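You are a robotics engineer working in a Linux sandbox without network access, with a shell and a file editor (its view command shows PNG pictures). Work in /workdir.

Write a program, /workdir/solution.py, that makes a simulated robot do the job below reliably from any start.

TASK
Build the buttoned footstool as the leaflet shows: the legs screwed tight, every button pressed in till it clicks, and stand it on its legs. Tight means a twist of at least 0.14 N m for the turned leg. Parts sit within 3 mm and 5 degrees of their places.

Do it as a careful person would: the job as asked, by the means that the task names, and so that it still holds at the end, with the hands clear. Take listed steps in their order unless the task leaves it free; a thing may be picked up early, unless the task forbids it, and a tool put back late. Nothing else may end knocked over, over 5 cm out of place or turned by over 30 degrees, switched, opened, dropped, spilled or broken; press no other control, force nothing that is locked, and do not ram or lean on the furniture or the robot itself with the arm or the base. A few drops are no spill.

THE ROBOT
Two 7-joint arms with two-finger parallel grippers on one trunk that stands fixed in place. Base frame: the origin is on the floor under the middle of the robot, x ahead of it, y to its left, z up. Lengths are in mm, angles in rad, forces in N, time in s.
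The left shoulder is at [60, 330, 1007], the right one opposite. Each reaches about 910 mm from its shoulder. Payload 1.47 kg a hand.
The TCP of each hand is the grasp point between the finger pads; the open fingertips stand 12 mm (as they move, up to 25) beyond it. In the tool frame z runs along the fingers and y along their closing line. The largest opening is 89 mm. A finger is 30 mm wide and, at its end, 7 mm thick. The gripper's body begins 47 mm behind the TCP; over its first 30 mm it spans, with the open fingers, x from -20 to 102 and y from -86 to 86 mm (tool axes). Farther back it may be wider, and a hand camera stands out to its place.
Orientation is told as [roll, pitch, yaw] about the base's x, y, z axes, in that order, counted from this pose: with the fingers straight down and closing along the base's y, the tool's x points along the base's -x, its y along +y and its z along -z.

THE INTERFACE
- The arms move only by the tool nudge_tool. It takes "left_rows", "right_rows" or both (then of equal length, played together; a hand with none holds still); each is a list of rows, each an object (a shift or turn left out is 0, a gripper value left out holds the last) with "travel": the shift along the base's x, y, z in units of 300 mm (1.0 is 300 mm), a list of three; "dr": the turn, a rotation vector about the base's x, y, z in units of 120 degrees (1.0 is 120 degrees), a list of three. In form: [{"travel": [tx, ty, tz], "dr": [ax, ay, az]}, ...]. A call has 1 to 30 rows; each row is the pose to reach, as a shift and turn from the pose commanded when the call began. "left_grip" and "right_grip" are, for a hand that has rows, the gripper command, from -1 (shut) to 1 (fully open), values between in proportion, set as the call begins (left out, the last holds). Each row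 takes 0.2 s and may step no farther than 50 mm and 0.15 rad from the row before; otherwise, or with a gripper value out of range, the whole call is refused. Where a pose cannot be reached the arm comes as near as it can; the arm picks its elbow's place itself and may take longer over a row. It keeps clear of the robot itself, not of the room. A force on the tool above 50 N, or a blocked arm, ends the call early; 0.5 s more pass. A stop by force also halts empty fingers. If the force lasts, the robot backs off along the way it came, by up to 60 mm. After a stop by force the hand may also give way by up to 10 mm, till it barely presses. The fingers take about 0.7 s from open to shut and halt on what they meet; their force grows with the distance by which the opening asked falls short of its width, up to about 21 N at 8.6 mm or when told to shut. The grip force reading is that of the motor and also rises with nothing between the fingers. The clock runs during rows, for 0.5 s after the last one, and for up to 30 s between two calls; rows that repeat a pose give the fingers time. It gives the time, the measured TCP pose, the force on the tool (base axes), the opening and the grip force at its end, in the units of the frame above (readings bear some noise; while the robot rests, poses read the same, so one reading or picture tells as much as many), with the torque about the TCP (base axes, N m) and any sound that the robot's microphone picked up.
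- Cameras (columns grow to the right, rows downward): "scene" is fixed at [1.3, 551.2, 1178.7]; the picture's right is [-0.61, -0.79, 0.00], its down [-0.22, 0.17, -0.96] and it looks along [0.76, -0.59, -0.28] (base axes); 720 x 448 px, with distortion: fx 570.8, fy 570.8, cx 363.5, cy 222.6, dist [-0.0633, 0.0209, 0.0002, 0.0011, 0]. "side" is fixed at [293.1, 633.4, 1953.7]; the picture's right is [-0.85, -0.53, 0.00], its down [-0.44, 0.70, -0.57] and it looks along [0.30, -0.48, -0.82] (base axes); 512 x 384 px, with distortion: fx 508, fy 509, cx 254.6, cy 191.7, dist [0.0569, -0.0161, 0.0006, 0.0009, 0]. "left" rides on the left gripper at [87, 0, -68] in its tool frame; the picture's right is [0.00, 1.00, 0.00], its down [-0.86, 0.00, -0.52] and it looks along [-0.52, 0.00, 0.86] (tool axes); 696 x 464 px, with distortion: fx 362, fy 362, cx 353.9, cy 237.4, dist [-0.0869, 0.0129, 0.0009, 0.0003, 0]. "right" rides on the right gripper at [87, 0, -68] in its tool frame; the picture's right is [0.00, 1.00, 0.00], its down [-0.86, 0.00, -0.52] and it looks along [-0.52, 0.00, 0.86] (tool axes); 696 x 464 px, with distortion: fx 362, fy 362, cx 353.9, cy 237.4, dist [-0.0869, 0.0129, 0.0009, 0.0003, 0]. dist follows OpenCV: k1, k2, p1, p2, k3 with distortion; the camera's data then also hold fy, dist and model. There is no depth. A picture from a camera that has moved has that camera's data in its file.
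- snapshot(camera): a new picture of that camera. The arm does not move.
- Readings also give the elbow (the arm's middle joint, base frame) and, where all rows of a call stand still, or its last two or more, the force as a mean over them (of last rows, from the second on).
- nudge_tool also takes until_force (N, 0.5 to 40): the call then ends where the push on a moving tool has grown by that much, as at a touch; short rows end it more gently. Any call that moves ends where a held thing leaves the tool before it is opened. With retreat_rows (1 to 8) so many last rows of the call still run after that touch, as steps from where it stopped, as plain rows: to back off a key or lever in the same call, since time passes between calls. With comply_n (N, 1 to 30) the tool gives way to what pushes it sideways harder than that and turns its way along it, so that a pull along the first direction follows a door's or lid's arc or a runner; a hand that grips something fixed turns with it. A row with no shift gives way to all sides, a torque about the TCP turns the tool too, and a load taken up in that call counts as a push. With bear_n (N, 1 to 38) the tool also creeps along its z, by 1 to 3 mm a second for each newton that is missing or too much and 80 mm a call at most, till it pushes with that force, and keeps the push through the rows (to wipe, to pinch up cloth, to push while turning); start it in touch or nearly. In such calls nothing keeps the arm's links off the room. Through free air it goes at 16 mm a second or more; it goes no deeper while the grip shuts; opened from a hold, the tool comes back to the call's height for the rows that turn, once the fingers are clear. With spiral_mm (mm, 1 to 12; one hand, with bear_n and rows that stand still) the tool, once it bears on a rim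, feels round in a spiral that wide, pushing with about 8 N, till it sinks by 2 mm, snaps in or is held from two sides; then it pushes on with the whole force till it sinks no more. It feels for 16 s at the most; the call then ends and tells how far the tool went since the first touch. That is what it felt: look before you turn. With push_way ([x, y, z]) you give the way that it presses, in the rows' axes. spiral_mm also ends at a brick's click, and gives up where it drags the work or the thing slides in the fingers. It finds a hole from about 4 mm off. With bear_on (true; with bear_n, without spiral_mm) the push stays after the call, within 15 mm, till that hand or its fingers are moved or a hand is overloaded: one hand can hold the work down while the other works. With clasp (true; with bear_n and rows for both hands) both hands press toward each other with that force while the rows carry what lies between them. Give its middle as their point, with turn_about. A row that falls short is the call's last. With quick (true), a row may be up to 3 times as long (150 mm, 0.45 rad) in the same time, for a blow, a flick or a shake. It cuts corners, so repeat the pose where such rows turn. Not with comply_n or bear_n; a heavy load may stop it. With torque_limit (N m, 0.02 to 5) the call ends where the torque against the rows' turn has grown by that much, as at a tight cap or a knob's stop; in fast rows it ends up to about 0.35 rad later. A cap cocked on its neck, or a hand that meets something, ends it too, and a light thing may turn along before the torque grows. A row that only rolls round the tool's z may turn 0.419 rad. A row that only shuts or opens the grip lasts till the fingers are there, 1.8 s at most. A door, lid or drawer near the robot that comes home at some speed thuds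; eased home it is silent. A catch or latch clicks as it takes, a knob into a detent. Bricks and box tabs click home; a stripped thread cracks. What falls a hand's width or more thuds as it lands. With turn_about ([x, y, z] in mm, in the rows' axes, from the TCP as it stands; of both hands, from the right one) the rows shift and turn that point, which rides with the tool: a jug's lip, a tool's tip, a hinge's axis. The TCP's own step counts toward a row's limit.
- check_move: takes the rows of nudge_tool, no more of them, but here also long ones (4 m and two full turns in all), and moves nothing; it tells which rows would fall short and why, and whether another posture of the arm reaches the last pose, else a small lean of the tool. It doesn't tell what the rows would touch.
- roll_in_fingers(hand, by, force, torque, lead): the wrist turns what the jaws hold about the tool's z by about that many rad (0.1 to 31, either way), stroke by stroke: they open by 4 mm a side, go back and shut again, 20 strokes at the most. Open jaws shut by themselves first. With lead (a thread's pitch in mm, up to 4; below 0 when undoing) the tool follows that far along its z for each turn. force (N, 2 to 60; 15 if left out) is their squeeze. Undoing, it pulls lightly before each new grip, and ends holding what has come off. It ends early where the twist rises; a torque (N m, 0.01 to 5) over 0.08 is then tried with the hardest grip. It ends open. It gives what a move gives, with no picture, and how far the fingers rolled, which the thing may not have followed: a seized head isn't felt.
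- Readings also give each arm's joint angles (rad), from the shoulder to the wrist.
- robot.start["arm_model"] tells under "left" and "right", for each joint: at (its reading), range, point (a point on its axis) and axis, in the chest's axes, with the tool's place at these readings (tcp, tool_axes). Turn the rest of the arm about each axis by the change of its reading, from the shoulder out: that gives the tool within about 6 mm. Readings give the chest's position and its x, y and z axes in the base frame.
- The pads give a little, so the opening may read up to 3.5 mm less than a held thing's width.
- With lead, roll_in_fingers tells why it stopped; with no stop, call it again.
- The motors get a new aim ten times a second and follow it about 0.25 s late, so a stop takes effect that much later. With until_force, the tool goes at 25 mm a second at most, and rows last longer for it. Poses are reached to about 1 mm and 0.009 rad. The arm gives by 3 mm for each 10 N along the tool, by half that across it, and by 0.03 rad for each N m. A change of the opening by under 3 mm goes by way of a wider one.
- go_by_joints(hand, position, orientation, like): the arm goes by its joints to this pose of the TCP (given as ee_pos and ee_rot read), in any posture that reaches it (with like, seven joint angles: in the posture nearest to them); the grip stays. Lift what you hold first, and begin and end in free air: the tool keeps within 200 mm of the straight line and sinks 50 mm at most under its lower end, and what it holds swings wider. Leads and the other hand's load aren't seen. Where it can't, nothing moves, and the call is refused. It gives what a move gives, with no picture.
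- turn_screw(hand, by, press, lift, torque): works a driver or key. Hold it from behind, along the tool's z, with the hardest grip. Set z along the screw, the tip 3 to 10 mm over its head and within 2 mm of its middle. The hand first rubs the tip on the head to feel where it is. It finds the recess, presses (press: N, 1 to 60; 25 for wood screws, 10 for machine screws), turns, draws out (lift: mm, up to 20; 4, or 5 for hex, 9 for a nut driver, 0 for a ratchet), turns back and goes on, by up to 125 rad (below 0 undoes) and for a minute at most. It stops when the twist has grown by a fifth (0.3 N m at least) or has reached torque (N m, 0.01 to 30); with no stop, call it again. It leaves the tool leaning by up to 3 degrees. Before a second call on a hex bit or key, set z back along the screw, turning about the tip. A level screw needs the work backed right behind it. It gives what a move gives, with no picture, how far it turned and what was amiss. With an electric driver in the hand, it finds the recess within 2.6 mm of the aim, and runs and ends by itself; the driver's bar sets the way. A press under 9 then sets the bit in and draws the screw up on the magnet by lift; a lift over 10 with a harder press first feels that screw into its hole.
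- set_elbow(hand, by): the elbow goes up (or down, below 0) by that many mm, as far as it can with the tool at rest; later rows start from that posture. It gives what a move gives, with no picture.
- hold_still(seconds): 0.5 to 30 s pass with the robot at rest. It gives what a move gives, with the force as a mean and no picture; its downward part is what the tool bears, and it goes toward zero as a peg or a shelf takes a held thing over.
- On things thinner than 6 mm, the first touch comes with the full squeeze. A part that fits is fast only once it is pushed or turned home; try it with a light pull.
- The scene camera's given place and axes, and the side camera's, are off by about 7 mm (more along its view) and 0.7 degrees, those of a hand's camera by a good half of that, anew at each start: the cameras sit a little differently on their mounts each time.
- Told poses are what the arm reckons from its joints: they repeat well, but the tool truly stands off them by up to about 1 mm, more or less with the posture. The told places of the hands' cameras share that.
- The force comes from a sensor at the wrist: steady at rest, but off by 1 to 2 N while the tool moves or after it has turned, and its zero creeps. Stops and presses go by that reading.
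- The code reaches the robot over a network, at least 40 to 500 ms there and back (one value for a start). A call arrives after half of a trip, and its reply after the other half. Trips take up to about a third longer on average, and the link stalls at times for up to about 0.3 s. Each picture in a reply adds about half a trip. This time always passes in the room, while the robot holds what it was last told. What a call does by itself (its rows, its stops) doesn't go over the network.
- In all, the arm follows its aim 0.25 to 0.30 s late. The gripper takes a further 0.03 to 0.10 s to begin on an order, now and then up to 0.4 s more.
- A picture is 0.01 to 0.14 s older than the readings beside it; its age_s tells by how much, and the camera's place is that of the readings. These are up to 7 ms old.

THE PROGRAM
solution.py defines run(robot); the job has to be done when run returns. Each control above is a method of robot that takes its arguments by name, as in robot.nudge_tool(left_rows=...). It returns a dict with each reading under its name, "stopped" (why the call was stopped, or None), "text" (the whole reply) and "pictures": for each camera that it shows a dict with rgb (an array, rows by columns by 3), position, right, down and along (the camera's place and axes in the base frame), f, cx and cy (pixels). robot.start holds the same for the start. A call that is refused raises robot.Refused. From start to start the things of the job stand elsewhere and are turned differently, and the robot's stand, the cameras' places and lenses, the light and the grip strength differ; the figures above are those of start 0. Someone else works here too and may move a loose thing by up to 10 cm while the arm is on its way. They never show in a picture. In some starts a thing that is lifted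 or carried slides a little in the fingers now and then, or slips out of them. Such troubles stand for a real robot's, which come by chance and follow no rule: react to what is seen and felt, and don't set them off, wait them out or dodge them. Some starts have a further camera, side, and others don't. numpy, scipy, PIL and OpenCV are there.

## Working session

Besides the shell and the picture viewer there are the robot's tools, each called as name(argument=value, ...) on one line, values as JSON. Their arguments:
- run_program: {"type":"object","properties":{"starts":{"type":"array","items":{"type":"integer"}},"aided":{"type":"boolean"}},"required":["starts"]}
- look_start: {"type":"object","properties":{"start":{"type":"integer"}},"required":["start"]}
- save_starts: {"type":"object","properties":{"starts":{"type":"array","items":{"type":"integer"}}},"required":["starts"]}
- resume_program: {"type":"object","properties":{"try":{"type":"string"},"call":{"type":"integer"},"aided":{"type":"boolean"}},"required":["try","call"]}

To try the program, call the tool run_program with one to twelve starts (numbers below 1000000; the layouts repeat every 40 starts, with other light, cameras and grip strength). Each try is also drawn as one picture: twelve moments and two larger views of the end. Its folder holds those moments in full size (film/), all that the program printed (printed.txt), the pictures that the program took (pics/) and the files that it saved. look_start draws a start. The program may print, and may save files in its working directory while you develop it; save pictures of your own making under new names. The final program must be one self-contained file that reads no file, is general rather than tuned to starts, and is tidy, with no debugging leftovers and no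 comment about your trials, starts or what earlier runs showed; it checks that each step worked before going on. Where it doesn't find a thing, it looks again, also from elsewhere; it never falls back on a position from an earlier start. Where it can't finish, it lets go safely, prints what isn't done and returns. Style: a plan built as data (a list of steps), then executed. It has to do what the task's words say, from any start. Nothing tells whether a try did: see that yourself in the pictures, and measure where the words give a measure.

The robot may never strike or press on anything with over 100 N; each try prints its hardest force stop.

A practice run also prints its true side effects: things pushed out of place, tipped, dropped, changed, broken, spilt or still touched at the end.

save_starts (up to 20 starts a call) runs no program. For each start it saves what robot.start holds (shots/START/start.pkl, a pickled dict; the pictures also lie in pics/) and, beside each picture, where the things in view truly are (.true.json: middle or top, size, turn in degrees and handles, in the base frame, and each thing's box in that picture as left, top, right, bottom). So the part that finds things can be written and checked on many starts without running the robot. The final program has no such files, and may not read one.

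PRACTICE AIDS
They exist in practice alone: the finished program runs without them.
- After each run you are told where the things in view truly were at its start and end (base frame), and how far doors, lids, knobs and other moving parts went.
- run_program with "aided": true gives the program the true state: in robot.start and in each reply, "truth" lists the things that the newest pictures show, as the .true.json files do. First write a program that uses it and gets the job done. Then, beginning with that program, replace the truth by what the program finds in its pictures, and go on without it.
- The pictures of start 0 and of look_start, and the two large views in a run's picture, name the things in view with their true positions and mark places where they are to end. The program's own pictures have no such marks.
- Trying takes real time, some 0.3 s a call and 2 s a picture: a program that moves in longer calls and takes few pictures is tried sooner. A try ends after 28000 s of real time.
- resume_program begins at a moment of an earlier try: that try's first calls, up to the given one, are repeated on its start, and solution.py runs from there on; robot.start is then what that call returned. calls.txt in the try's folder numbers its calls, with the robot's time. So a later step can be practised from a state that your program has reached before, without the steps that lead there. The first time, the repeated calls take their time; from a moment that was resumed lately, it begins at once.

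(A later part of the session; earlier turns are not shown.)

```bash
cd /workdir && cat src/b_rig.py src/c_view.py
```

```text
# ---------------------------------------------------------------- the robot

DOWN = np.diag([-1.0, 1.0, -1.0])
OPEN = 89.0
SHUT = 0.0
WRIST = 247.0  # behind the TCP
STRETCH = 730.0  # from the shoulder to the wrist


def tool_axes(lean, way, spin=180):
    """Fingers leaning from straight down toward a heading; with spin 180 the camera is on top."""
    return turn(Z, way) @ turn(Y, -lean) @ turn(Z, spin) @ DOWN


def tip_length(width):
    """How far the fingertips stand beyond the TCP at an opening."""
    return np.interp(width, [0, 25, 50, 70, OPEN], [25, 24.3, 21.5, 17.5, 12])


def poke(point, axes):
    """The tool's pose when the lowest edge of its shut, leaning fingers is at a point."""
    return Pose(point - axes @ [-14 * np.sign(axes[2, 0]), 0, tip_length(SHUT)], axes)


class Arm:
    """One arm's kinematics, used to choose postures with the elbow upright."""

    def __init__(self, model, chest):
        self.zero = np.array(model["at"])
        self.low, self.high = np.array(model["range"]).T + [[0.08], [-0.08]]
        self.low[3] = 0.45
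        self.points = chest.world(model["point"])
        self.ways = np.array(model["axis"]) @ chest.axes.T
        self.tool = chest @ Pose(model["tcp"], np.array(model["tool_axes"]).T)
        self.shoulder = self.points[0]

    def forward(self, angles):
        """The tool's pose and a point of each joint."""
        link, joints = Pose(np.zeros(3)), []
        for point, rotation in zip(self.points, Rot.from_rotvec(self.ways * (angles - self.zero)[:, None]).as_matrix()):
            joints.append(link.world(point))
            link = link @ Pose(point - rotation @ point, rotation)
        return link @ self.tool, np.array(joints)

    def posture(self, goal, swivel=0.0):
        """Joint angles that reach a pose with the third joint near the given swivel (rad), or None."""
        def miss(angles, weight):
            tool = self.forward(angles)[0]
            return np.r_[tool.at - goal.at, 200 * tool.turn_to(goal), weight * (angles[2] - swivel)]

        if np.linalg.norm(goal.back(WRIST).at - self.shoulder) > STRETCH:
            return None
        guesses = [[0.4, 0.5, swivel, 1.3, 0, 1.0, roll] for roll in (0, -2, 2)]
        for weight in (60, 3):
            for index, guess in enumerate(guesses):
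                fit = least_squares(miss, guess, bounds=(self.low, self.high), args=(weight,),
                                    xtol=1e-4, ftol=1e-4, max_nfev=40)
                if np.linalg.norm(fit.fun[:6]) < 1 and abs(fit.x[2] - swivel) < 0.45 and abs(fit.fun[6]) < 6:
                    return fit.x
                guesses[index] = fit.x
        return None


class Rig:
    """The robot's calls, in terms of poses in the base frame."""

    def __init__(self, robot):
        self.robot = robot
        self.reply = robot.start
        chest = Pose(robot.start["chest position"], np.array(robot.start["chest axes"]).T)
        self.arms = {hand: Arm(robot.start["arm_model"][hand], chest) for hand in SIDE}
        self.aim = {hand: self.pose(hand) for hand in SIDE}
        self.mounts = {hand: np.zeros(6) for hand in SIDE}
        self.tints = dict.fromkeys(SIDE, 0.2)
        self.clicked = False

    def call(self, name, **arguments):
        try:
            reply = getattr(self.robot, name)(**arguments)
        except self.robot.Refused as refusal:
            raise Trouble(f"{name} was refused: {refusal}") from refusal
        if "left_ee_pos" in reply:
            self.reply = reply
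        self.clicked |= bool(re.search("heard:.*(snap|click)", reply["text"]))
        return reply

    def pose(self, hand):
        return Pose(self.reply[hand + "_ee_pos"], Rot.from_euler("xyz", self.reply[hand + "_ee_rot"]).as_matrix() @ DOWN)

    def width(self, hand):
        return self.reply[hand + "_width"]

    def holds(self, hand):
        return self.reply[hand + "_grip_force"] > 5 and self.width(hand) > 2

    def bearing(self, hand, point):
        return heading(point - self.arms[hand].shoulder)

    def reaches(self, hand, *poses):
        return all(self.arms[hand].posture(pose) is not None for pose in poses)

    def look(self, hand):
        view = View(self.call("snapshot", camera=hand)["pictures"][hand], hand, self.mounts[hand], self.tints[hand])
        view.hide_fingers(self.pose(hand), self.width(hand))
        return view

    def travel(self, hand, goal, swivel=0.0):
        """Goes through free air by the joints, so that the elbow ends where it is meant to."""
        angles = self.arms[hand].posture(goal, swivel)
        if angles is None:
            raise Trouble(f"the {hand} hand cannot reach {goal.at.round()}")
        reply = self.call("go_by_joints", hand=hand, position=goal.at.tolist(), like=angles.tolist(),
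                          orientation=Rot.from_matrix(goal.axes @ DOWN).as_euler("xyz").tolist())
        self.aim[hand] = self.pose(hand) if reply["stopped"] else goal
        if reply["stopped"]:
            raise Trouble(reply["stopped"])

    def follow(self, paths, widths=None, **options):
        """Plays a list of poses for each hand. Tells whether one of the asked-for stops ended it."""
        for first in range(0, len(next(iter(paths.values()))), 30):
            arguments = dict(options)
            for hand, path in paths.items():
                aim = self.aim[hand]
                arguments[hand + "_rows"] = [{"travel": ((pose.at - aim.at) / 300).tolist(),
                                              "dr": (aim.turn_to(pose) / np.radians(120)).tolist()}
                                             for pose in path[first:first + 30]]
                if widths and widths.get(hand) is not None:
                    arguments[hand + "_grip"] = float(np.clip(2 * widths[hand] / OPEN - 1, -1, 1))
            reply = self.call("nudge_tool", **arguments)
            short = "out of reach" in reply["text"]
            for hand, path in paths.items():
                lost = reply["stopped"] or short or "bear_n" in options
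                self.aim[hand] = self.pose(hand) if lost else path[first:first + 30][-1]
            if reply["stopped"] and "as was asked" in reply["stopped"]:
                return True
            if reply["stopped"] or short:
                raise Trouble(reply["stopped"] or "a pose was out of reach")
        return False

    def move_both(self, goals, width=None, step=40.0, rest=0, **options):
        """Straight moves to a pose for each hand."""
        rows = 1
        for hand, goal in goals.items():
            aim = self.aim[hand]
            rows = max(rows, int(np.ceil(max(np.linalg.norm(goal.at - aim.at) / step,
                                             np.linalg.norm(aim.turn_to(goal)) / 0.13))))
        shares = np.minimum(np.arange(1, rows + rest + 1) / rows, 1)
        paths = {hand: [self.aim[hand].toward(goal, share) for share in shares] for hand, goal in goals.items()}
        return self.follow(paths, dict.fromkeys(goals, width), **options)

    def move(self, hand, goal, width=None, **options):
        return self.move_both({hand: goal}, width, **options)

    def shift(self, hand, by, width=None, **options):
        return self.move(hand, self.aim[hand] + by, width, **options)

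    def grip(self, hands, width, rest=2):
        hands = [hands] if isinstance(hands, str) else hands
        self.move_both({hand: self.aim[hand] for hand in hands}, width, rest=rest)


# ---------------------------------------------------------------- pictures

def contrast(change):
    """The size of a change in log colour; hue counts for more than brightness, which shadows change too."""
    level = change.mean(-1)
    return np.hypot(level, 2.75 * np.linalg.norm(change - level[..., None], axis=-1))


class View:
    """One picture from a hand, corrected for the lens, the colour cast and how the camera sits on its mount."""

    def __init__(self, picture, hand, mount, tint):
        self.picture, self.hand, self.tint = picture, hand, tint
        self.focal = np.array([picture["f"], picture.get("fy", picture["f"])])
        self.middle = np.array([picture["cx"], picture["cy"]])
        lens = np.array([[self.focal[0], 0, self.middle[0]], [0, self.focal[1], self.middle[1]], [0, 0, 1]])
        raw = np.asarray(picture["rgb"], np.float32)
        maps = cv2.initUndistortRectifyMap(lens, np.array(picture.get("dist", np.zeros(5)), float), None, lens,
                                           raw.shape[1::-1], cv2.CV_32FC1)
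        self.rgb = cv2.remap(raw, *maps, cv2.INTER_LINEAR, borderMode=cv2.BORDER_REPLICATE)
        self.log = np.log(self.rgb + 8)
        self.hidden = np.zeros(raw.shape[:2], np.uint8)
        self.remount(mount)

    def remount(self, mount):
        axes = np.array([self.picture[k] for k in ("right", "down", "along")], float).T
        self.origin = np.array(self.picture["position"], float) + axes @ mount[:3]
        self.axes = axes @ Rot.from_rotvec(mount[3:]).as_matrix()

    def project(self, points):
        local = (np.asarray(points, float) - self.origin) @ self.axes
        return np.clip(local[..., :2] / np.maximum(local[..., 2:], 1e-3), -8, 8) * self.focal + self.middle

    def rays(self, pixels):
        return np.c_[(pixels - self.middle) / self.focal, np.ones(len(pixels))] @ self.axes.T

    def on_plane(self, pixels, point, normal=(0, 0, 1)):
        rays = self.rays(pixels)
        return self.origin + rays * (np.dot(point - self.origin, normal) / (rays @ normal))[:, None]

    def shows(self, points, margin=3):
        uv = self.project(points)
        return np.all((uv > margin) & (uv < np.array(self.rgb.shape[1::-1]) - 1 - margin), axis=-1)

    def hide(self, corners):
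        """Marks the part of the picture that a convex thing covers."""
        cv2.fillConvexPoly(self.hidden, cv2.convexHull(np.round(self.project(corners)).astype(np.int32)), 1)

    def hide_fingers(self, tool, width):
        tip = tip_length(width)
        for side in (1, -1):
            self.hide(tool.world([[x, side * (width / 2 + y), z] for x in (-16.5, 16.5)
                                  for y, z in ((-0.5, tip + 1.5), (10, tip + 1.5), (-0.5, tip - 38), (22, tip - 38))]))
            self.hide(tool.world([[x, side * (width / 2 + y), z] for x in (-16.5, 16.5)
                                  for y, z in ((0, tip - 36), (22, tip - 36), (-12, -47), (50, -47))]))

    def clear(self, pixels):
        """Which pixels lie inside the picture and are not hidden."""
        inside = np.clip(pixels, 4, np.array(self.hidden.shape[::-1]) - 5)
        spot = inside.astype(int)
        return np.all(inside == pixels, axis=-1) & (self.hidden[spot[..., 1], spot[..., 0]] == 0)

    def edges(self, pixels, normals, limit):
        """Offset along each normal to the best colour edge, and how distinct it is."""
        steps = np.arange(-np.ceil(limit) - 3, np.ceil(limit) + 3.1, 0.25)
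        uv = (pixels[:, None] + steps[None, :, None] * normals[:, None]).astype(np.float32)
        strip = cv2.remap(self.log, uv[..., 0], uv[..., 1], cv2.INTER_LINEAR, borderMode=cv2.BORDER_REPLICATE)
        change = gaussian_filter1d(gaussian_filter1d(strip, 0.7, axis=0), 4, axis=1, order=1) * 4
        power = contrast(change)
        best = (power * np.clip(1 - 0.5 * (steps / limit) ** 2, 0, 1)).argmax(1)
        return steps[best], np.clip(power[np.arange(len(best)), best] / 0.12, 0, 1) ** 2

    def sample(self, image, points):
        uv = self.project(points).astype(np.float32)
        return cv2.remap(image, uv[..., 0], uv[..., 1], cv2.INTER_LINEAR, borderMode=cv2.BORDER_REPLICATE)

    def redness(self):
        """How much redder than the frame's pale wood each pixel is."""
        return cv2.GaussianBlur(self.log[..., 0] - self.log[..., 1], (0, 0), 1.2) - self.tint

    def dark_wood(self):
        return (self.redness() > 0.08).astype(np.float32)

    def cloth(self):
        return (self.redness() < -0.28).astype(np.uint8)

    def bores(self):
        """Pixels of the small dark dots that are not on cloth."""
        grey = cv2.GaussianBlur(self.rgb.max(2), (0, 0), 0.8) + 8
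        around = cv2.morphologyEx(grey, cv2.MORPH_CLOSE, cv2.getStructuringElement(cv2.MORPH_ELLIPSE, (25, 25)))
        dark = grey < 0.62 * np.minimum(around, cv2.medianBlur(self.rgb.astype(np.uint8), 31).max(2) + 8.0)
        _, _, stats, centres = cv2.connectedComponentsWithStats(dark * (1 - cv2.medianBlur(self.cloth(), 31)))
        w, h, area = stats[1:, 2:].T
        return centres[1:][(area >= 5) & (area > 0.5 * w * h) & (np.maximum(w, h) < np.minimum(26, 2.6 * np.minimum(w, h)))]

    def cloth_gaps(self):
        """Pixels of the round things that cloth surrounds: eyelets and button heads."""
        _, _, stats, centres = cv2.connectedComponentsWithStats(1 - cv2.medianBlur(self.cloth(), 3))
        w, h, area = stats[1:, 2:].T
        return centres[1:][(area >= 40) & (area > 0.55 * w * h) & (np.maximum(w, h) < np.minimum(80, 2 * np.minimum(w, h)))]

    def disc(self, point, axes, radius, search):
        """Pixel of the round mark near a point on a surface, or None."""
        step = radius / 8
        reach = int((1.6 * radius + search) / step) + 1
        line = np.arange(-reach, reach + 1) * step
        grid = point + line[None, :, None] * axes[:, 0] + line[:, None, None] * axes[:, 1]
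        patch = self.sample(self.log, grid)
        odd = np.clip((contrast(patch - np.median(patch, axis=(0, 1))) - 0.15) / 0.4, 0, 1).astype(np.float32)
        r = np.hypot(*np.mgrid[-13:14, -13:14])
        inner = np.clip(8.5 - r, 0, 1)
        outer = np.clip(13.5 - r, 0, 1) - inner
        score = cv2.matchTemplate(odd, (inner / inner.sum() - outer / outer.sum()).astype(np.float32), cv2.TM_CCORR)
        row, col = np.unravel_index(score.argmax(), score.shape)
        if score[row, col] < 0.5:
            return None
        weight = odd[row:row + 27, col:col + 27] * np.clip(12.5 - r, 0, 1)
        if odd[row:row + 27, col:col + 27][(r > 12) & (r < 13.5)].mean() > 0.12:
            return None
        centre = (grid[row:row + 27, col:col + 27] * weight[..., None]).sum((0, 1)) / weight.sum()
        rim = centre + 1.4 * radius * np.r_[axes.T[:2], -axes.T[:2]]
        return self.project(centre) if self.clear(self.project(rim)).all() else None


class Solid:
    """A part's shape: stacks of rings, of which each two neighbours span a convex piece."""

    def __init__(self, *stacks):
        self.stacks = stacks
        self.pieces = [np.vstack(pair) for stack in stacks for pair in zip(stack, stack[1:])]
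        self.surface = np.vstack([np.linspace(a, b, 2 + int(np.linalg.norm(a[0] - b[0]) / 1.5)).reshape(-1, 3)
                                  for stack in stacks for a, b in zip(stack, stack[1:])])

    def outline(self, view, pose):
        """Pixels along the silhouette, their outward normals and the surface points behind them."""
        pieces = [view.project(pose.world(piece)) for piece in self.pieces]
        corner = np.vstack(pieces).min(0) - 2
        size = np.vstack(pieces).max(0) + 2 - corner
        zoom = min(6, 2000 / size.max())
        mask = np.zeros((size[::-1] * zoom).astype(int), np.uint8)
        for piece in pieces:
            cv2.fillConvexPoly(mask, cv2.convexHull(np.round((piece - corner) * zoom * 16).astype(np.int32)), 1, shift=4)
        line = max(cv2.findContours(mask, cv2.RETR_EXTERNAL, cv2.CHAIN_APPROX_NONE)[0], key=len)[:, 0]
        line = gaussian_filter1d(line / zoom + corner, 4, axis=0, mode="wrap")
        along = (np.roll(line, -4, 0) - np.roll(line, 4, 0))[::int(2 * zoom) + 1]
        pixels = line[::int(2 * zoom) + 1]
        normals = np.c_[-along[:, 1], along[:, 0]] / (np.linalg.norm(along, axis=1)[:, None] + 1e-9)
        surface = pose.world(self.surface)
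        return pixels, normals, surface[cKDTree(view.project(surface)).query(pixels)[1]]

    def fit(self, views, pose, shift, tilt=(), pivot=(0, 0, 0), reach=4.0):
        """Moves the part onto the edges in the views.

        shift and tilt list the ways in which it may move and turn about the pivot, each as long as is likely.
        Returns its pose and the share of the outline that lies on an edge.
        """
        shift, tilt = np.reshape(shift, (-1, 3)), np.reshape(tilt, (-1, 3))
        amounts = np.zeros(len(shift) + len(tilt))
        share = 0.0

        def placed():
            axes = Rot.from_rotvec(amounts[len(shift):] @ tilt).as_matrix() @ pose.axes
            return Pose(pose.world(pivot) + amounts[:len(shift)] @ shift - axes @ pivot, axes)

        for span in reach * np.array([1, 1, 0.7, 0.5, 0.3, 0.2, 0.2]):
            now = placed()
            centre = now.world(pivot)
            slopes, offsets, weights, limits = [], [], [], []
            for view in views:
                if not view.shows(centre, -150):
                    continue
                pixels, normals, points = self.outline(view, now)
                seen = view.clear(pixels)
                if seen.sum() < 8:
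                    continue
                pixels, normals, points = pixels[seen], normals[seen], points[seen]
                limit = max(2.5, span * view.focal[0] / np.linalg.norm(centre - view.origin))
                offset, weight = view.edges(pixels, normals, limit)
                motions = list(shift) + [np.cross(way, points - centre) for way in tilt]
                here = view.project(points)
                slopes.append(np.array([((view.project(points + 0.01 * m) - here) * normals).sum(1) * 100
                                        for m in motions]).T)
                offsets.append(offset)
                weights.append(weight)
                limits.append(np.full(len(offset), limit))
            if not slopes:
                return pose, 0.0
            slope, offset, weight, limit = map(np.concatenate, (slopes, offsets, weights, limits))
            change = np.zeros(len(amounts))
            for width in (1, 0.5, 0.3, 0.3):
                trust = 0.15 * weight / (1 + ((offset - slope @ change) / (width * limit)) ** 2)
                change = np.linalg.solve((slope.T * trust) @ slope + np.eye(len(amounts)),
                                         (slope.T * trust) @ offset - amounts)
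            amounts += change
            share = np.mean((np.abs(offset - slope @ change) < 1.5) & (weight > 0.3))
        return placed(), share


def turned(profile):
    """The rings of a round part, from (height, radius) pairs."""
    angles = np.linspace(0, 2 * np.pi, 72, endpoint=False)
    return np.array([np.c_[radius * np.cos(angles), radius * np.sin(angles), np.full(72, height)]
                     for height, radius in profile])


def slab(half_length, half_width, *heights):
    """The rings of a box."""
    corners = np.array([[1, 1, 0], [-1, 1, 0], [-1, -1, 0], [1, -1, 0], [1, 1, 0]]) * [half_length, half_width, 0]
    ring = np.vstack([np.linspace(a, b, 60) for a, b in zip(corners, corners[1:])])
    return np.array([ring + height * Z for height in heights])
```

```bash
cd /workdir && cat src/d_find.py src/d_room.py
```

```text
# ---------------------------------------------------------------- the parts

# The frame's own axes: x along its length, z toward the legs, the origin in the middle of its underside.
HALF_LENGTH, HALF_WIDTH, THICKNESS, RAIL, DECK_DEPTH = 140.0, 100.0, 40.0, 18.0, 22.5
HOLES = np.array([[0, 0, 0], [76, 0, 0], [-76, 0, 0], [38, 43, 0], [38, -43, 0], [-38, 43, 0], [-38, -43, 0]], float)
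SOCKETS = np.array([[102, 62, 0], [102, -62, 0], [-102, 62, 0], [-102, -62, 0]], float)
UNDER_MARKS = [(hole - DECK_DEPTH * Z, 3.6) for hole in HOLES] + [(socket, 7.5) for socket in SOCKETS]
EYELETS = [(hole, 5.5) for hole in HOLES]

# A leg's heights count from its collar toward its foot.
LEG_LENGTH, STUD, BELLY, FOOT, KNOB, RACKED_LEG = 90.0, 15.0, 35.0, 80.0, 26.0, 18.0
LEG = Solid(turned([(0, 17.5), (12, 17.5), (17.5, 12.5), (26, 14.9), (35, 15.8), (50, 14), (70.5, 10.7), (74, 13),
                    (86, 13), (90, 10)]))
STOOL = Solid(slab(HALF_LENGTH, HALF_WIDTH, -THICKNESS, 0), *(LEG.stacks[0] + socket for socket in SOCKETS))
FRAME_CORNERS = np.array([[x, y, z] for x in (HALF_LENGTH, -HALF_LENGTH) for y in (HALF_WIDTH, -HALF_WIDTH)
                          for z in (0, -THICKNESS)])
STOOL_CORNERS = np.vstack([FRAME_CORNERS] + [SOCKETS + [0, y, z] for y, z in ((13, 86), (-13, 86), (10, 90), (-10, 90))])

# The pad's own axes: x along its length, from the heel that is held to the toe; the origin at the middle eyelet.
PAD_LENGTH, PAD_WIDTH, PAD_THICKNESS, RECESS = 240.0, 160.0, 36.0, 14.0
HEEL, TOE = np.array([[-PAD_LENGTH / 2, 0, -PAD_THICKNESS], [PAD_LENGTH / 2, 0, -PAD_THICKNESS]])
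DECK_MARKS = [(hole + (RECESS - THICKNESS) * Z, 3.6) for hole in HOLES]

# A button's heights count from the top of its head.
BUTTON_LENGTH, HEAD_HEIGHT, HEAD_WIDTH, RACKED_BUTTON = 50.0, 9.0, 22.6, 50.0
HEAD = Solid(turned([(-9, 11.3), (-4, 11.3), (-2.3, 9), (-1, 6), (0, 3)]))


def find_pattern(view, pixels):
    """Middle and heading of a level set of the seven button holes among some pixels, or None."""
    rays = view.rays(pixels)
    rays = rays[rays[:, 2] < -0.3]
    dots = (rays[:, 0] + 1j * rays[:, 1]) / -rays[:, 2]
    model = HOLES[:, 0] + 1j * HOLES[:, 1]
    best, found = 4.5, None
    for a in dots:
        for b in dots:
            scale = (b - a) / model[1]
            if not 1 / 450 < abs(scale) < 1 / 90:
                continue
            miss = np.abs((dots[None] - a) / scale - model[:, None])
            near = miss.min(1) < 7
            score = np.sum(1 - (miss.min(1)[near] / 7) ** 2)
            if score > best and near.sum() >= 6:
                scale, middle = np.polyfit(model[near], dots[miss.argmin(1)[near]], 1)
                best, found = score, Pose(view.origin + np.array([middle.real, middle.imag, -1]) / abs(scale),
                                          turn(Z, np.angle(scale, True)))
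    return found


def sight_marks(view, pose, marks, search=4.0):
    """The marks (point, radius) of a part that show near their expected places, and their pixels."""
    seen = [(point, view.disc(pose.world(point), pose.axes, radius, search)) for point, radius in marks
            if view.shows(pose.world(point))]
    seen = [(point, pixel) for point, pixel in seen if pixel is not None]
    return np.reshape([point for point, _ in seen], (-1, 3)), np.reshape([pixel for _, pixel in seen], (-1, 2))


def fit_marks(view, pose, marks, search=4.0, free=False, least=4):
    """A part's pose from its marks, or None. Unless it is free, it only slides and turns on the level."""
    points, pixels = sight_marks(view, pose, marks, search)
    if len(points) < least:
        return None

    def moved(change):
        x, y, yaw, z, roll, pitch = np.r_[change, np.zeros(6 - len(change))]
        return Pose(pose.at + [x, y, z], Rot.from_rotvec(np.array([roll, pitch, yaw]) / 100).as_matrix() @ pose.axes)

    fit = least_squares(lambda change: (view.project(moved(change).world(points)) - pixels).ravel(),
                        np.zeros(6 if free else 3), loss="soft_l1")
    good = np.linalg.norm(fit.fun.reshape(-1, 2), axis=1) < 2.5
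    return moved(fit.x) if good.sum() >= max(least, 0.7 * len(points)) else None


def same_way(pose, like):
    """A part looks the same after half a turn: picks the reading nearer to a known one."""
    return pose if pose.axes[:, 0] @ like.axes[:, 0] > 0 else Pose(pose.at, pose.axes @ turn(Z, 180))


def calibrate(views, height=None):
    """Fits the upturned frame's pose and each hand camera's mount and colour cast to pictures of the frame."""
    sightings, first = [], None
    for view in views:
        pattern = find_pattern(view, view.bores())
        if pattern is not None:
            first = first or pattern + DECK_DEPTH * Z
            points, pixels = sight_marks(view, same_way(pattern, first) + DECK_DEPTH * Z, UNDER_MARKS)
            if len(points) >= 7:
                sightings.append((view, points, pixels))
    if any(sum(view.hand == hand for view, *_ in sightings) < 3 for hand in SIDE):
        raise Trouble("the frame was not found")

    def unpack(values):
        scale = np.array([1, 1, 1, 0.01, 0.01, 0.01])
        return (Pose(first.at + values[:3], turn(Z, values[3]) @ first.axes),
                {LEFT: values[4:10] * scale, RIGHT: values[10:] * scale})

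    def misses(values):
        frame, mounts = unpack(values)
        parts = [values[4:] / np.tile([6, 6, 6, 1, 1, 1], 2), [0 if height is None else 5 * (frame.at[2] - height)]]
        for view, points, pixels in sightings:
            view.remount(mounts[view.hand])
            parts.append((view.project(frame.world(points)) - pixels).ravel())
        return np.concatenate(parts)

    fit = least_squares(misses, np.zeros(16), loss="soft_l1")
    if fit.fun[13:].std() > 1.5:
        raise Trouble("the pictures of the frame do not agree")
    frame, mounts = unpack(fit.x)
    deck = frame.world([HOLES * 0.7 + [19, 0, -DECK_DEPTH]])
    return frame, mounts, {hand: np.median([view.sample(view.redness(), deck) + view.tint
                                            for view, *_ in sightings if view.hand == hand]) for hand in SIDE}


def find_frame(views, last, floor):
    """The pose of the frame, upturned or on its legs, from the first view that shows its holes; or None."""
    for view in views:
        guesses = [last] if abs(last.axes[2, 2]) > 0.9999 else []
        pattern = find_pattern(view, view.bores())
        if pattern is not None:
            height, roll = (THICKNESS, 0) if pattern.at[2] < floor + 0.75 * LEG_LENGTH else (LEG_LENGTH, 180)
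            guesses.insert(0, same_way(Pose(at_height(pattern.at, floor + height), pattern.axes @ turn(X, roll)), last))
        tries = [(guess, UNDER_MARKS if guess.axes[2, 2] > 0 else DECK_MARKS, 6) for guess in guesses]
        if tries:
            pose = fit_marks(view, *max(tries, key=lambda one: len(sight_marks(view, *one)[0])), least=5)
            if pose is not None:
                log('frame', pose.at, 'moved', pose.at - last.at, np.degrees(last.turn_to(pose)))
                return pose
    return None


def find_frame_on_side(views, last, floor):
    """The pose of the stool where it lies on a long side, its legs toward the robot; or None."""
    fits = []
    for roll in (90, 106):
        pose = Pose(last.at, turn(Z, heading(last.axes[:, 0])) @ turn(X, -roll))
        pose += (floor - pose.world(STOOL_CORNERS)[:, 2].min()) * Z
        fits += [STOOL.fit(views[::2], pose + ahead * X, [15 * X, 15 * Y], [0.1 * Z], reach=15)
                 for ahead in range(-100, 101, 20)]
    pose, share = STOOL.fit(views, max(fits, key=lambda fit: fit[1])[0], [5 * X, 5 * Y], [0.05 * Z], reach=8)
    log('on side', pose.at, pose.axes[:, 2], share)
    return pose if share > 0.6 else None


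def level_grid(board, height, step):
    """Points all over the work place, some way above the board."""
    xs, ys = np.meshgrid(np.arange(-280, 250, step), np.arange(-450, 450, step), indexing="ij")
    return board.at + xs[..., None] * X + ys[..., None] * Y + height * Z


def peaks(grid, score, least, apart):
    """The best places of a scored grid, some way apart."""
    score = score.copy()
    for _ in range(16):
        if score.max() < least:
            return
        place = grid[np.unravel_index(score.argmax(), score.shape)]
        score[flat_distance(grid, place) < apart] = 0
        yield place


def find_legs(views, board):
    """The collars of the legs that stand in their rack."""
    grid = level_grid(board, RACKED_LEG, 2.5)
    hits, looks = np.zeros(grid.shape[:2]), np.zeros(grid.shape[:2])
    for view in views:
        dark_wood = view.dark_wood()
        for height, radius in ((8, 14), (35, 13), (60, 10), (84, 10)):
            for way in (X, Y, -X, -Y):
                points = grid + height * Z + radius * way
                seen = view.clear(view.project(points))
                hits += seen * view.sample(dark_wood, points)
                looks += seen
    score = cv2.GaussianBlur(hits / np.maximum(looks, 24), (0, 0), 1)
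    fits = [LEG.fit(views, Pose(place), np.diag([5, 5, 0.2]), reach=5) for place in peaks(grid, score, 0.45, 40)]
    return [leg.at for leg, share in sorted(fits, key=lambda fit: -fit[1]) if share > 0.52][:len(SOCKETS)]


def find_held_leg(side, own, last, tool):
    """The pose of a held leg, which may have slid or swung in the fingers, from a side view and the hand's own."""
    freedom = dict(shift=(tool.axes * [3, 1, 3]).T, tilt=[0.08 * tool.axes[:, 1], 0.01 * tool.axes[:, 0]], pivot=FOOT * Z)
    fits = [LEG.fit([side], last.swung(last.world(FOOT * Z), tool.axes[:, 1], tilt) + -slide * Z, reach=7, **freedom)
            for slide in (0, 9, 18, 27) for tilt in (0, 10, -10, 20, -20, 30, -30)]
    fits = [LEG.fit([side, own], leg, **freedom) for leg, _ in sorted(fits, key=lambda fit: -fit[1])[:3]]
    leg, share = max(fits, key=lambda fit: fit[1])
    log('in hand', last.local(leg.world(-STUD * Z)) + STUD * Z, leg.axes[:, 2], share)
    return leg if share > 0.5 else last


def find_buttons(views, board):
    """The tops of the buttons that stand in their rack: plain discs with a colour edge all round them."""
    grid = level_grid(board, RACKED_BUTTON - 6, 2)
    hits, looks = np.zeros(grid.shape[:2]), np.zeros(grid.shape[:2])
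    for view in views:
        patch = cv2.GaussianBlur(view.sample(view.log, grid), (0, 0), 0.7)
        seen = view.clear(view.project(grid))
        inner, outer = (np.array([np.roll(patch, np.round(cells * turn(Z, angle)[:2, 0]).astype(int), (0, 1))
                                  for angle in range(0, 360, 30)]) for cells in (4, 7.3))
        rim = np.clip(contrast(inner - outer) / 0.15 - 0.5, 0, 1).mean(0)
        plain = (inner[..., 0] - inner[..., 2]).std(0) < 0.08
        pale = np.abs((inner[..., 0] - inner[..., 1]).mean(0) - 0.08) < 0.2
        hits += seen * plain * pale * rim ** 3
        looks += seen
    score = cv2.GaussianBlur(hits / np.maximum(looks, 3), (0, 0), 1)
    fits = [HEAD.fit(views, Pose(place + 6 * Z), np.diag([4, 4, 0.2])) for place in peaks(grid, score, 0.28, 25)]
    return [head.at for head, share in fits if share > 0.62][:len(HOLES)]


def find_stem_tip(view, tip):
    """Where the pointed tip of a held button's stem is, on the level of its expected place."""
    side = unit(np.cross(tip - view.origin, Z))
    grid = tip + np.arange(-14, 14, 0.25)[None, :, None] * side + np.arange(-12, 16, 0.25)[:, None, None] * Z
    patch = cv2.GaussianBlur(view.sample(view.log, grid), (0, 0), 1)
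    odd = contrast(patch - np.median(patch, axis=1, keepdims=True))
    odd = np.minimum(odd, np.percentile(odd, 95)).astype(np.float32)
    up, out = np.mgrid[-20:36, -18:19] / 4
    shape = np.clip(0.5 + 4 * (np.minimum(2.1, 0.3 + 0.45 * up) - np.abs(out)), 0, 1).astype(np.float32)
    score = cv2.matchTemplate(odd, shape, cv2.TM_CCOEFF_NORMED)
    row, col = np.unravel_index(score.argmax(), score.shape)
    log('stem score', float(score.max()))
    return view.on_plane(view.project(grid[[row + 20], col + 18]), tip)[0] if score.max() > 0.6 else tip


def find_pad(views, last):
    """The pad's pose from the first view that shows its eyelets or the buttons in them, or None."""
    for view in views:
        pattern = find_pattern(view, view.cloth_gaps())
        if pattern is not None:
            return same_way(fit_marks(view, pattern, EYELETS, search=8, free=True, least=6) or pattern, last)
    return None


# ---------------------------------------------------------------- room for the fingers

class Room:
    """What stands on the table, as blocks: each the pose of its top, its half length and its half width."""

    def __init__(self, blocks):
        self.blocks = blocks

    def clearance(self, points):
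        """How far each point is from the nearest block; below zero it is inside."""
        gaps = np.full(np.shape(points)[:-1], np.inf)
        for top, half_length, half_width in self.blocks:
            x, y, z = np.moveaxis(top.local(points), -1, 0)
            gaps = np.minimum(gaps, np.maximum(np.maximum(np.abs(x) - half_length, np.abs(y) - half_width), z))
        return gaps

    def play(self, tools, width):
        """For each pose of a gripper, how far it is from the nearest block."""
        tip = tip_length(width)
        finger = [(0, tip), (7, tip), (7, tip - 7), (14, tip - 9), (16, tip - 37), (24, tip - 42), (50, -45)]
        lines = [[(x, side * (width / 2 + y), z) for y, z in finger] for x in (-15, 0, 15) for side in (1, -1)]
        lines += [[(x, y, z) for x, z in ((-50, -260), (-38, -115), (-25, -47), (25, -47), (38, -115), (50, -260))]
                  for y in (-53, -26, 26, 53)]
        lines += [[(x, y, z) for x, z in ((-55, -260), (-55, -80), (-25, -47), (102, -47), (102, -90))] for y in (-18, 18)]
        hull = np.vstack([np.linspace(a, b, 2 + int(np.linalg.norm(np.subtract(a, b)) / 14))
                          for line in lines for a, b in zip(line, line[1:])])
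        return self.clearance(np.reshape([tool.world(hull) for tool in tools], (-1, len(hull), 3))).min(1)


def frame_blocks(frame):
    if frame.axes[2, 2] < 0.7:
        top = at_height(frame.at, frame.world(STOOL_CORNERS)[:, 2].max())
        return [(Pose(top, turn(Z, heading(frame.axes[:, 0]))), HALF_LENGTH, HALF_WIDTH)]
    return ([(frame @ Pose(-DECK_DEPTH * Z), HALF_LENGTH, HALF_WIDTH)]
            + [(frame @ Pose(side * (HALF_LENGTH - RAIL / 2) * X), RAIL / 2, HALF_WIDTH) for side in (1, -1)]
            + [(frame @ Pose(side * (HALF_WIDTH - RAIL / 2) * Y), HALF_LENGTH, RAIL / 2) for side in (1, -1)]
            + [(frame @ Pose(socket), 20, 20) for socket in SOCKETS])


def leg_grip(height, lean, way, spin, reach):
    """A tool pose in a leg's own axes, with which the fingertips reach so far past its axis."""
    axes = tool_axes(lean, way, spin)
    slant = axes[:, 0] @ turn(Z, way) @ X
    depth = (reach - abs(slant) * (15 - 10 * abs(slant))) / np.sin(np.radians(lean))
    return Pose(height * Z + axes @ [-10 * slant, 0, depth - tip_length(KNOB)], axes)


def grips_round(leg, height, leans, reaches):
    return [leg @ leg_grip(height, lean, way, spin, reach)
            for reach in reaches for lean in leans for spin in (180, 0) for way in range(0, 360, 12)]


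def top_side(leg):
    """The same leg, with its own x axis turned downward."""
    side = unit(np.cross(Z + 1e-6 * X, leg.axes[:, 2]))
    return Pose(leg.at, np.c_[np.cross(side, leg.axes[:, 2]), side, leg.axes[:, 2]])


def find_stray_leg(views, board, room):
    """The pose of a leg that is neither in the rack nor in its place, or None."""
    grid = np.stack([level_grid(board, height, 5) for height in range(8, 100, 5)])
    hits, looks = np.zeros(grid.shape[:3]), np.zeros(grid.shape[:3])
    for view in views:
        dark_wood, seen = view.dark_wood(), view.clear(view.project(grid))
        hits += seen * np.array([view.sample(dark_wood, level) for level in grid])
        looks += seen
    solid = hits > 0.85 * np.maximum(looks, 3)
    solid[solid] = room.clearance(grid[solid]) > 4
    density = gaussian_filter(solid.astype(float), 1.5)

    def fit(guess, reach):
        return LEG.fit(views, guess, reach * np.eye(3), 0.025 * reach * guess.axes.T[:2], pivot=BELLY * Z, reach=reach)

    fits = []
    for place in list(peaks(grid, density, 0.45, 70))[:3]:
        points = grid[(density > 0.4) & (np.linalg.norm(grid - place, axis=-1) < 70)]
        axis = np.linalg.svd(points - points.mean(0), full_matrices=False)[2][0]
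        for way in (sign * unit(axis * [1, 1, rise]) for sign in (1, -1) for rise in (1, 0.3)):
            fits += [fit(Pose(points.mean(0) - middle * way, np.c_[across(way), way]), 8) for middle in (22, 36)]
    fits = [fit(leg, 4) for leg, _ in sorted(fits, key=lambda one: -one[1])[:3] if room.clearance(leg.world(BELLY * Z)) > 6]
    leg, share = max(fits, key=lambda one: one[1], default=(None, 0))
    log('stray', leg and leg.world(37.5 * Z), leg and leg.axes[:, 2], share)
    return top_side(leg) if share > 0.7 else None
```

```bash
cd /workdir && sed -n 1,400p src/e_job.py
```

```text
# ---------------------------------------------------------------- the job

TIGHT = 0.25  # N m
PITCH = 1.25
TUCK = {LEFT: 0.0, RIGHT: -0.6}
REST = {LEFT: (470, 380, 1060), RIGHT: (470, -270, 1060)}
OTHER = {LEFT: RIGHT, RIGHT: LEFT}

# Places and attitudes (lean, way, spin) from which the left hand sees all parts; the right hand mirrors them.
TOUR = [((600, 90, 970), (0, 0, 20)), ((660, 0, 960), (12, -30, 120)), ((650, 30, 960), (25, -15, 195)),
        ((680, 210, 990), (25, 0, 180)), ((700, 160, 960), (15, -20, 290))]


def search_pattern(spacing):
    """Level offsets: a spot itself, twice, then a ring about it."""
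    return [0 * X] * 2 + [turn(Z, angle) @ X * spacing for angle in range(0, 360, 60)]


def sloped(toe, way, slope):
    """The pose of the pad when it slopes down toward its toe."""
    axes = turn(Z, way) @ turn(Y, slope)
    return Pose(toe - axes @ TOE, axes)


def under(heel, way, slope, width, overlap):
    """The tool's pose when its sloping lower finger reaches some way under the pad's heel."""
    axes = tool_axes(90 - slope, way, 270)
    return Pose(heel - axes @ [0, -width / 2, tip_length(width) - overlap], axes)


class Job:
    """What is known of the parts, and the steps that put them together. Each step can be begun anew."""

    def __init__(self, robot):
        self.rig = Rig(robot)
        self.board = None  # the kit's board: its origin under the middle button, y along their row
        self.bounds = None  # the near, right and left bounds of the free room on the board
        self.fixtures = []  # the table, the board and its racks, as blocks
        self.frame = None
        self.pad = None
        self.legs = []
        self.stray = None  # the pose of a leg that has fallen
        self.buttons = []
        self.taken = None  # the right hand's pose where it took the leg or button that it holds
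        self.held = None  # the pose of that part in the hand
        self.hinge = None  # the tool's axis about which it leans from that part
        self.surveys = 0
        self.quarters = 0
        self.filled = []
        self.strokes = 0
        self.padded = False
        self.fastened = []

    # ---- looking

    def park(self, hand):
        rest = Pose(REST[hand], tool_axes(0, 0, SIDE[hand] * 150))
        if np.linalg.norm(self.rig.aim[hand].at - rest.at) > 5:
            self.rig.travel(hand, rest)

    def tour(self, rise):
        """Pictures of the whole work place, by one hand after the other."""
        views = []
        for hand in (RIGHT, LEFT):
            side = SIDE[hand]
            self.park(OTHER[hand])
            for (x, y, z), (lean, way, spin) in TOUR:
                self.rig.travel(hand, Pose([x, side * y, z + rise], tool_axes(lean, side * way, side * spin)))
                views.append(self.rig.look(hand))
        self.park(LEFT)
        return views

    def viewpoints(self, hand, point):
        """Pictures of a place, each from somewhere else."""
        way = self.rig.bearing(hand, point)
        for lean, swing, distance in ((30, 0, 175), (35, 20, 230), (30, -20, 200)):
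            axes = tool_axes(lean, way + SIDE[hand] * swing)
            stand = Pose(point - axes @ [-35, 0, distance], axes)
            if self.rig.reaches(hand, stand):
                self.rig.travel(hand, stand)
                yield self.rig.look(hand)

    def see_frame(self, views):
        frame = find_frame(views, self.frame, self.board.at[2])
        if frame is None:
            raise Trouble("the frame was not found")
        self.frame = frame

    def see_pad(self, views):
        pad = find_pad(views, self.pad)
        if pad is None:
            raise Trouble("the pad was not found")
        self.pad = pad

    def rail_toward(self, way):
        """The middle of the upturned frame's rail that faces most nearly a given way."""
        middles = self.frame.world(np.r_[np.eye(3)[:2], -np.eye(3)[:2]] * [HALF_LENGTH - RAIL / 2, HALF_WIDTH - RAIL / 2, 0])
        return max(middles, key=lambda middle: unit(middle - self.frame.at) @ way)

    def feel_height(self, point):
        rig = self.rig
        over = Pose(point + tip_length(SHUT) * Z, tool_axes(0, 0))
        rig.travel(LEFT, over + 120 * Z)
        rig.move(LEFT, over + 9 * Z, SHUT, rest=2)
        if not rig.shift(LEFT, -18 * Z, step=1, until_force=3):
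            raise Trouble("the fingers did not meet the frame")
        height = rig.pose(LEFT).at[2] - tip_length(SHUT) + 0.8
        log('felt', height, point[2])
        rig.move(LEFT, over + 120 * Z, OPEN)
        return height

    def survey(self):
        """Finds the parts, the free room between them, and how the hand cameras sit."""
        rig = self.rig
        self.surveys += 1
        views = self.tour(30 * (self.surveys - 1))
        self.frame = calibrate(views)[0]
        frame, rig.mounts, rig.tints = calibrate(views, self.feel_height(self.rail_toward(-X)))
        self.frame = same_way(frame, Pose(Z, turn(Z, -90)))
        for view in views:
            view.remount(rig.mounts[view.hand])
            view.tint = rig.tints[view.hand]
        floor = frame + -THICKNESS * Z
        self.legs, self.buttons, self.pad = find_legs(views, floor), find_buttons(views, floor), find_pad(views, Pose(Z))
        if len(self.legs) < len(SOCKETS) or len(self.buttons) < len(HOLES) or self.pad is None:
            raise Trouble("not all parts were found")
        row = sorted(self.buttons, key=lambda button: button[1])
        self.board = Pose(at_height(np.mean(row, axis=0), floor.at[2]), turn(Z, heading(row[-1] - row[0]) - 90))
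        self.bounds = (24, self.board.local(self.legs)[:, 1].max() + 33, self.board.local(self.pad.at)[1] - 89)
        self.fixtures = [(self.board + -9 * Z, 999, 999), (self.board @ Pose(142 * X), 170, 355),
                         (self.board + 30 * Z, 15, 195), (Pose(np.mean(self.legs, axis=0), self.board.axes), 68, 63),
                         *[(self.pad @ Pose([x, 0, -PAD_THICKNESS]), 8, 60) for x in (70, -70)]]

    def room(self):
        tops = [(leg + LEG_LENGTH * Z, 17) for leg in [*self.legs, *self.frame.world(SOCKETS[self.filled])]]
        tops += [(button, 11) for button in self.buttons]
        return Room(self.fixtures + frame_blocks(self.frame) + [(Pose(top), radius, radius) for top, radius in tops]
                    + [(self.pad, PAD_LENGTH / 2, PAD_WIDTH / 2)] * (len(self.filled) < len(SOCKETS)))

    def settled(self, pose, corners, lift):
        """The nearest pose that keeps the corners in the free room, the lowest of them just above the board."""
        near, right, left = self.bounds
        points = self.board.local(pose.world(corners))
        low, high = points.min(0), points.max(0)
        return pose + self.board.axes @ [max(near - low[0], 0), max(right - low[1], 0) + min(left - high[1], 0),
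                                         lift - low[2]]

    # ---- after trouble

    def let_go(self, keep=False):
        """Sets down what the hands hold and draws them clear; a leg or button may be kept for another go."""
        rig = self.rig
        rig.aim = {hand: rig.pose(hand) for hand in SIDE}
        if not rig.holds(RIGHT):
            self.taken = None
        if self.taken is not None:
            rig.shift(RIGHT, max(REST[RIGHT][2] - 20 - rig.aim[RIGHT].at[2], 0) * (Z - 0.1 * X), step=15)
            if keep:
                return
            rig.travel(RIGHT, self.taken + 180 * Z)
            self.taken = None
        holding = [hand for hand in SIDE if rig.holds(hand)]
        if holding:
            rig.move_both({hand: rig.aim[hand] + -180 * Z for hand in holding}, step=6, until_force=3)
        for hand in SIDE:
            if rig.aim[hand].at[2] < REST[hand][2] - 20:
                rig.grip(hand, max(rig.width(hand) + 14, 38))
                rig.move(hand, rig.aim[hand].back(45), step=15)
                rig.shift(hand, max(REST[hand][2] - 40 - rig.aim[hand].at[2], 0) * (Z - 0.2 * X))

    def take_stock(self):
        """Looks at everything anew, and slides the upturned frame back if it is out of its place."""
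        if self.board is None:
            return
        views = self.tour(95)
        floor = self.board.at[2]
        if self.padded:
            self.see_pad(views)
            self.level_pad()
        else:
            self.pad = find_pad(views, self.pad) or self.pad
            frame = find_frame(views, self.frame, floor)
            if frame is None and len(self.filled) == len(SOCKETS):
                frame = find_frame_on_side(views, self.frame, floor)
            self.frame = frame or self.frame
        self.buttons = [top for top in find_buttons(views, self.board) if abs(self.board.local(top)[0]) < 10]
        self.legs = [leg for leg in find_legs(views, self.board) if self.board.local(leg)[1] < self.bounds[1] - 20]
        if self.taken is None and len(self.legs) + len(self.filled) < len(SOCKETS):
            self.stray = find_stray_leg(views, self.board, self.room())
        log('stock', self.frame.at, self.frame.axes[:, 2], self.pad.at, len(self.legs), len(self.buttons))
        if self.frame.axes[2, 2] > 0.7 and self.stray is None:
            self.turn_frame(self.quarters)

    # ---- a leg that has fallen

    def aloft(self, hand, tool):
        """A pose above another, clear of all parts and with the wrist a little nearer to the shoulder."""
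        lifted = Pose(at_height(tool.back(55).at, self.board.at[2] + 205), tool.axes)
        return lifted.swung(lifted.at, turn(Z, self.rig.bearing(hand, tool.at)) @ Y, -10)

    def reach_in(self, hands, tools, width, touch=None):
        """Brings a hand to the roomiest and steepest of some poses, the earlier the better. Tells which hand, if any."""
        rig = self.rig
        tools = [tool for tool in tools if tool.axes[2, 2] < -0.6 and abs(tool.back(WRIST).at[1]) < 380]
        plays = self.room().play(tools, width)
        merits = [min(play, 3) - 3 * tool.axes[2, 2] - 3 * abs(tool.axes[2, 1]) - 2 * rank / len(tools)
                  for rank, (tool, play) in enumerate(zip(tools, plays))]
        for tool in (tools[rank] for rank in np.argsort(merits)[::-1] if plays[rank] > 0.5):
            for hand in hands:
                if rig.reaches(hand, tool.back(55), self.aloft(hand, tool), tool + 5 * X):
                    log('reach in', hand, tool.at, tool.axes[:, 2], width, self.room().play([tool], width))
                    self.park(OTHER[hand])
                    rig.travel(hand, self.aloft(hand, tool))
                    rig.move(hand, tool.back(55), None if rig.holds(hand) else width, step=20)
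                    rig.move(hand, tool.back(-6 if touch else 0), step=3, until_force=touch or 8)
                    return hand
        return None

    def draw_out(self, hand):
        tool = self.rig.aim[hand]
        self.rig.move(hand, tool.back(55), step=12)
        self.rig.move(hand, self.aloft(hand, tool), step=25)

    def lay_on_deck(self, hand, held):
        """Puts the held leg down inside the frame, so that the right hand can get at its foot."""
        room = self.room()
        spots = sorted(self.frame.world([[x, y, 16 - DECK_DEPTH] for x in range(-60, 61, 15) for y in range(-45, 46, 15)]),
                       key=lambda spot: flat_distance(spot, self.rig.arms[RIGHT].shoulder))
        legs = [top_side(Pose(spot, turn(Z, way) @ turn(Y, -93.5)) @ Pose(-BELLY * Z))
                for way in (60, 45, 75, -15, 0, 95, -45) for spot in spots]
        legs = [leg for leg in legs if room.clearance(leg.world([[0, y, z] for y in (12, -12) for z in (-STUD, FOOT)])).min() > 12]
        handy = [leg for leg, play in zip(legs, room.play([leg @ leg_grip(FOOT, 48, 0, 0, 5) for leg in legs], 36)) if play > 6]
        for choice in (handy, legs):
            tools = [leg @ Pose(0 * Z, turn(Z, roll)) @ held.inverse() for leg in choice for roll in range(0, 360, 12)]
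            if self.reach_in([hand], tools, self.rig.width(hand) + 4, touch=2):
                self.rig.grip(hand, self.rig.width(hand) + 9)
                return
        raise Trouble("no place was found to lay the leg down")

    def drag_leg(self):
        """Two fingertips press on the fallen leg and draw it to where there is room to grip it."""
        leg, room = self.stray, self.room()
        spine = leg.world(np.linspace(-5 * Z, FOOT * Z, 12))
        ways = [sign * unit(at_height(axis, 0)) for axis in leg.axes.T[1:] for sign in (1, -1)]
        for shift in (distance * way for distance in range(25, 200, 10) for way in ways):
            if (room.clearance(np.linspace(spine, spine + shift, 20)).min() > 9
                    and room.play(grips_round(leg + shift, BELLY, [90], [8]), 50).max() > 3):
                hand = self.reach_in([RIGHT, LEFT], grips_round(leg, BELLY, [90, 75, 105], [-14]), 12, touch=3)
                if hand:
                    log('drag', shift)
                    self.rig.shift(hand, shift, step=4, until_force=8)
                    self.rig.shift(hand, 150 * Z - 30 * X, step=20)
                    return
        raise Trouble("the fingers cannot get at the fallen leg")

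    def recover_leg(self):
        """Takes the fallen leg by its foot. Where it lies too awkwardly for that, it is moved first."""
        rig = self.rig
        for _ in range(5):
            leg = self.stray
            if leg is None:
                break
            if self.reach_in([RIGHT], grips_round(leg, FOOT, [24, 48], [14, 11]), 35):
                self.take(leg, KNOB)
                self.stray = None
                self.draw_out(RIGHT)
                return
            leans = [80, 95, 60, 112]
            hand = (self.reach_in([RIGHT, LEFT], grips_round(leg, BELLY, leans, [10, 7]), 40)
                    or self.reach_in([RIGHT, LEFT], grips_round(leg, FOOT, leans, [8]), 32))
            if hand:
                rig.grip(hand, SHUT)
                if not rig.holds(hand):
                    raise Trouble("the fingers missed the fallen leg")
                held = rig.pose(hand).inverse() @ leg
                self.draw_out(hand)
                self.lay_on_deck(hand, held)
                self.draw_out(hand)
            else:
                self.drag_leg()
            self.take_stock()
        raise Trouble("no further leg could be taken up")

    # ---- legs

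    def pick_leg(self, lean):
        """Draws the next leg from the rack."""
        rig = self.rig
        self.legs.sort(key=lambda leg: self.board.local(leg) @ [0.3, 1, 0])
        base = self.legs[-1]
        axes = tool_axes(lean, rig.bearing(RIGHT, base))
        rig.travel(RIGHT, Pose(base + 165 * Z, axes).back(6))
        rig.move(RIGHT, Pose(base + 120 * Z, axes).back(6), 50, rest=1)
        leg, share = LEG.fit([rig.look(RIGHT)], Pose(base), np.diag([3, 3, 0.3]))
        if share < 0.5:
            raise Trouble("the leg is not where it was")
        rig.move(RIGHT, Pose(leg.at + 75 * Z, axes).back(6), step=20)
        self.take(leg, KNOB)
        self.legs.pop()
        rig.follow({RIGHT: [rig.aim[RIGHT] + rise * Z for rise in (6, 12, 18, 30, 45, 63)]})

    def take(self, part, width):
        rig = self.rig
        rig.grip(RIGHT, SHUT)
        if abs(rig.width(RIGHT) - width) > 4:
            raise Trouble("the fingers missed the part")
        self.taken = rig.pose(RIGHT)
        self.held = self.taken.inverse() @ part
        self.hinge = np.sign(self.held.axes[0, 2]) * Y

    def upright(self, way):
        """The tool's axes when the held part is upright and the fingers lean a given way."""
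        axes = self.held.axes.T
        return turn(Z, way - heading(np.cross(Z, axes @ self.hinge))) @ axes

    def see_held_leg(self, index):
        """Looks at the held leg and its socket with both hands."""
        rig = self.rig
        own, side, tool = rig.look(RIGHT), rig.look(LEFT), rig.pose(RIGHT)
        side.hide_fingers(tool, rig.width(RIGHT))
        self.see_frame([own, side])
        socket = self.frame.world(SOCKETS[index])
        pixel = side.disc(socket, self.frame.axes, 7.5, 5)
        if pixel is not None:
            log('side off', socket - side.on_plane(pixel[None], socket)[0])
            side.origin += socket - side.on_plane(pixel[None], socket)[0]
        self.held = tool.inverse() @ find_held_leg(side, own, tool @ self.held, tool)

    def set_leg(self, hand):
        """Stands a leg in the free socket nearest to a hand."""
        rig = self.rig
        index = min(set(range(len(SOCKETS))) - set(self.filled),
                    key=lambda free: flat_distance(self.frame.world(SOCKETS[free]), rig.arms[hand].shoulder))
        socket = self.frame.world(SOCKETS[index])
        way = rig.bearing(RIGHT, socket)

        def stud_at(offset):
            axes = self.upright(way)
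            return Pose(self.frame.world(SOCKETS[index]) + offset - axes @ self.held.world(-STUD * Z), axes)

        racked = self.legs and self.taken is None and self.stray is None
        if not racked:
            if self.taken is None:
                self.recover_leg()
            way -= 40
            rig.travel(RIGHT, stud_at(110 * Z))
        watch = tool_axes(32, way - 85, 0)
        rig.travel(LEFT, Pose(socket + 55 * Z - watch @ [-35, 0, 225], watch))
        if racked:
            self.pick_leg(np.interp(flat_distance(socket, rig.arms[RIGHT].shoulder), [660, 730], [15, 24]))
        for offset in search_pattern(1.4):
            rig.move(RIGHT, stud_at(30 * Z), step=25, rest=1)
            self.see_held_leg(index)
            if flat_distance(socket, self.frame.world(SOCKETS[index])) > 15:
                raise Trouble("the frame is not where it was")
            if np.linalg.norm(stud_at(30 * Z).at - rig.aim[RIGHT].at) > 5:
                rig.move(RIGHT, stud_at(30 * Z), step=10, rest=1)
                self.see_held_leg(index)
            rig.move(RIGHT, stud_at(offset + 5 * Z), step=15)
            rig.shift(RIGHT, -14 * Z, step=2, until_force=2.5)
            depth = -self.frame.local((rig.pose(RIGHT) @ self.held).world(-STUD * Z))[2]
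            log('peck', offset, (rig.pose(RIGHT) @ self.held).world(-STUD * Z) - self.frame.world(SOCKETS[index]))
            if depth > 6:
                break
        else:
            raise Trouble("the stud did not find its socket")
        rig.grip(RIGHT, 46)
        self.taken, self.strokes = None, 4
        rig.shift(RIGHT, 70 * Z, step=25)
        self.see_leg(hand, index)
        self.filled.append(index)

    def see_leg(self, hand, index):
        """The pose of the leg in a socket."""
        socket, gap = self.frame.world(SOCKETS[index]), self.strokes * PITCH
        self.park(OTHER[hand])
        self.rig.travel(hand, Pose(socket + 137 * Z, tool_axes(8, self.rig.bearing(hand, socket))))
        view = self.rig.look(hand)
        self.see_frame([view])
        leg, share = LEG.fit([view], self.frame @ Pose(SOCKETS[index] + gap * Z), np.diag([0.5, 0.5, 4]),
                             [0.006 * gap * X, 0.006 * gap * Y])
        log('leg', self.frame.local(leg.at), leg.axes[:, 2], share)
        if share < 0.5 or flat_distance(leg.at, socket) > 15:
            raise Trouble("the leg does not stand where it should")
        return leg

    def screw_leg(self, hand):
        """Spins the last leg down with long, light strokes, then tightens it."""
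        rig = self.rig
        socket = at_height(self.see_leg(hand, self.filled[-1]).at, self.frame.at[2])
        way = rig.bearing(hand, socket)
        middle = Pose(socket + 84 * Z, tool_axes(0, way))
        rig.move(hand, middle + 30 * Z, 42)
        rig.move(hand, middle, step=15)
        spare = np.degrees(rig.reply[hand + "_joint angles"][6])
        stroke = [middle.swung(middle.at, Z, angle + spare) for angle in np.linspace(160, -160, 15)]
        wind_up = [middle.swung(middle.at, Z, angle) for angle in np.linspace(0, 160 + spare, 10)[1:]]
        while self.strokes:
            self.strokes -= 1
            rig.follow({hand: wind_up})
```

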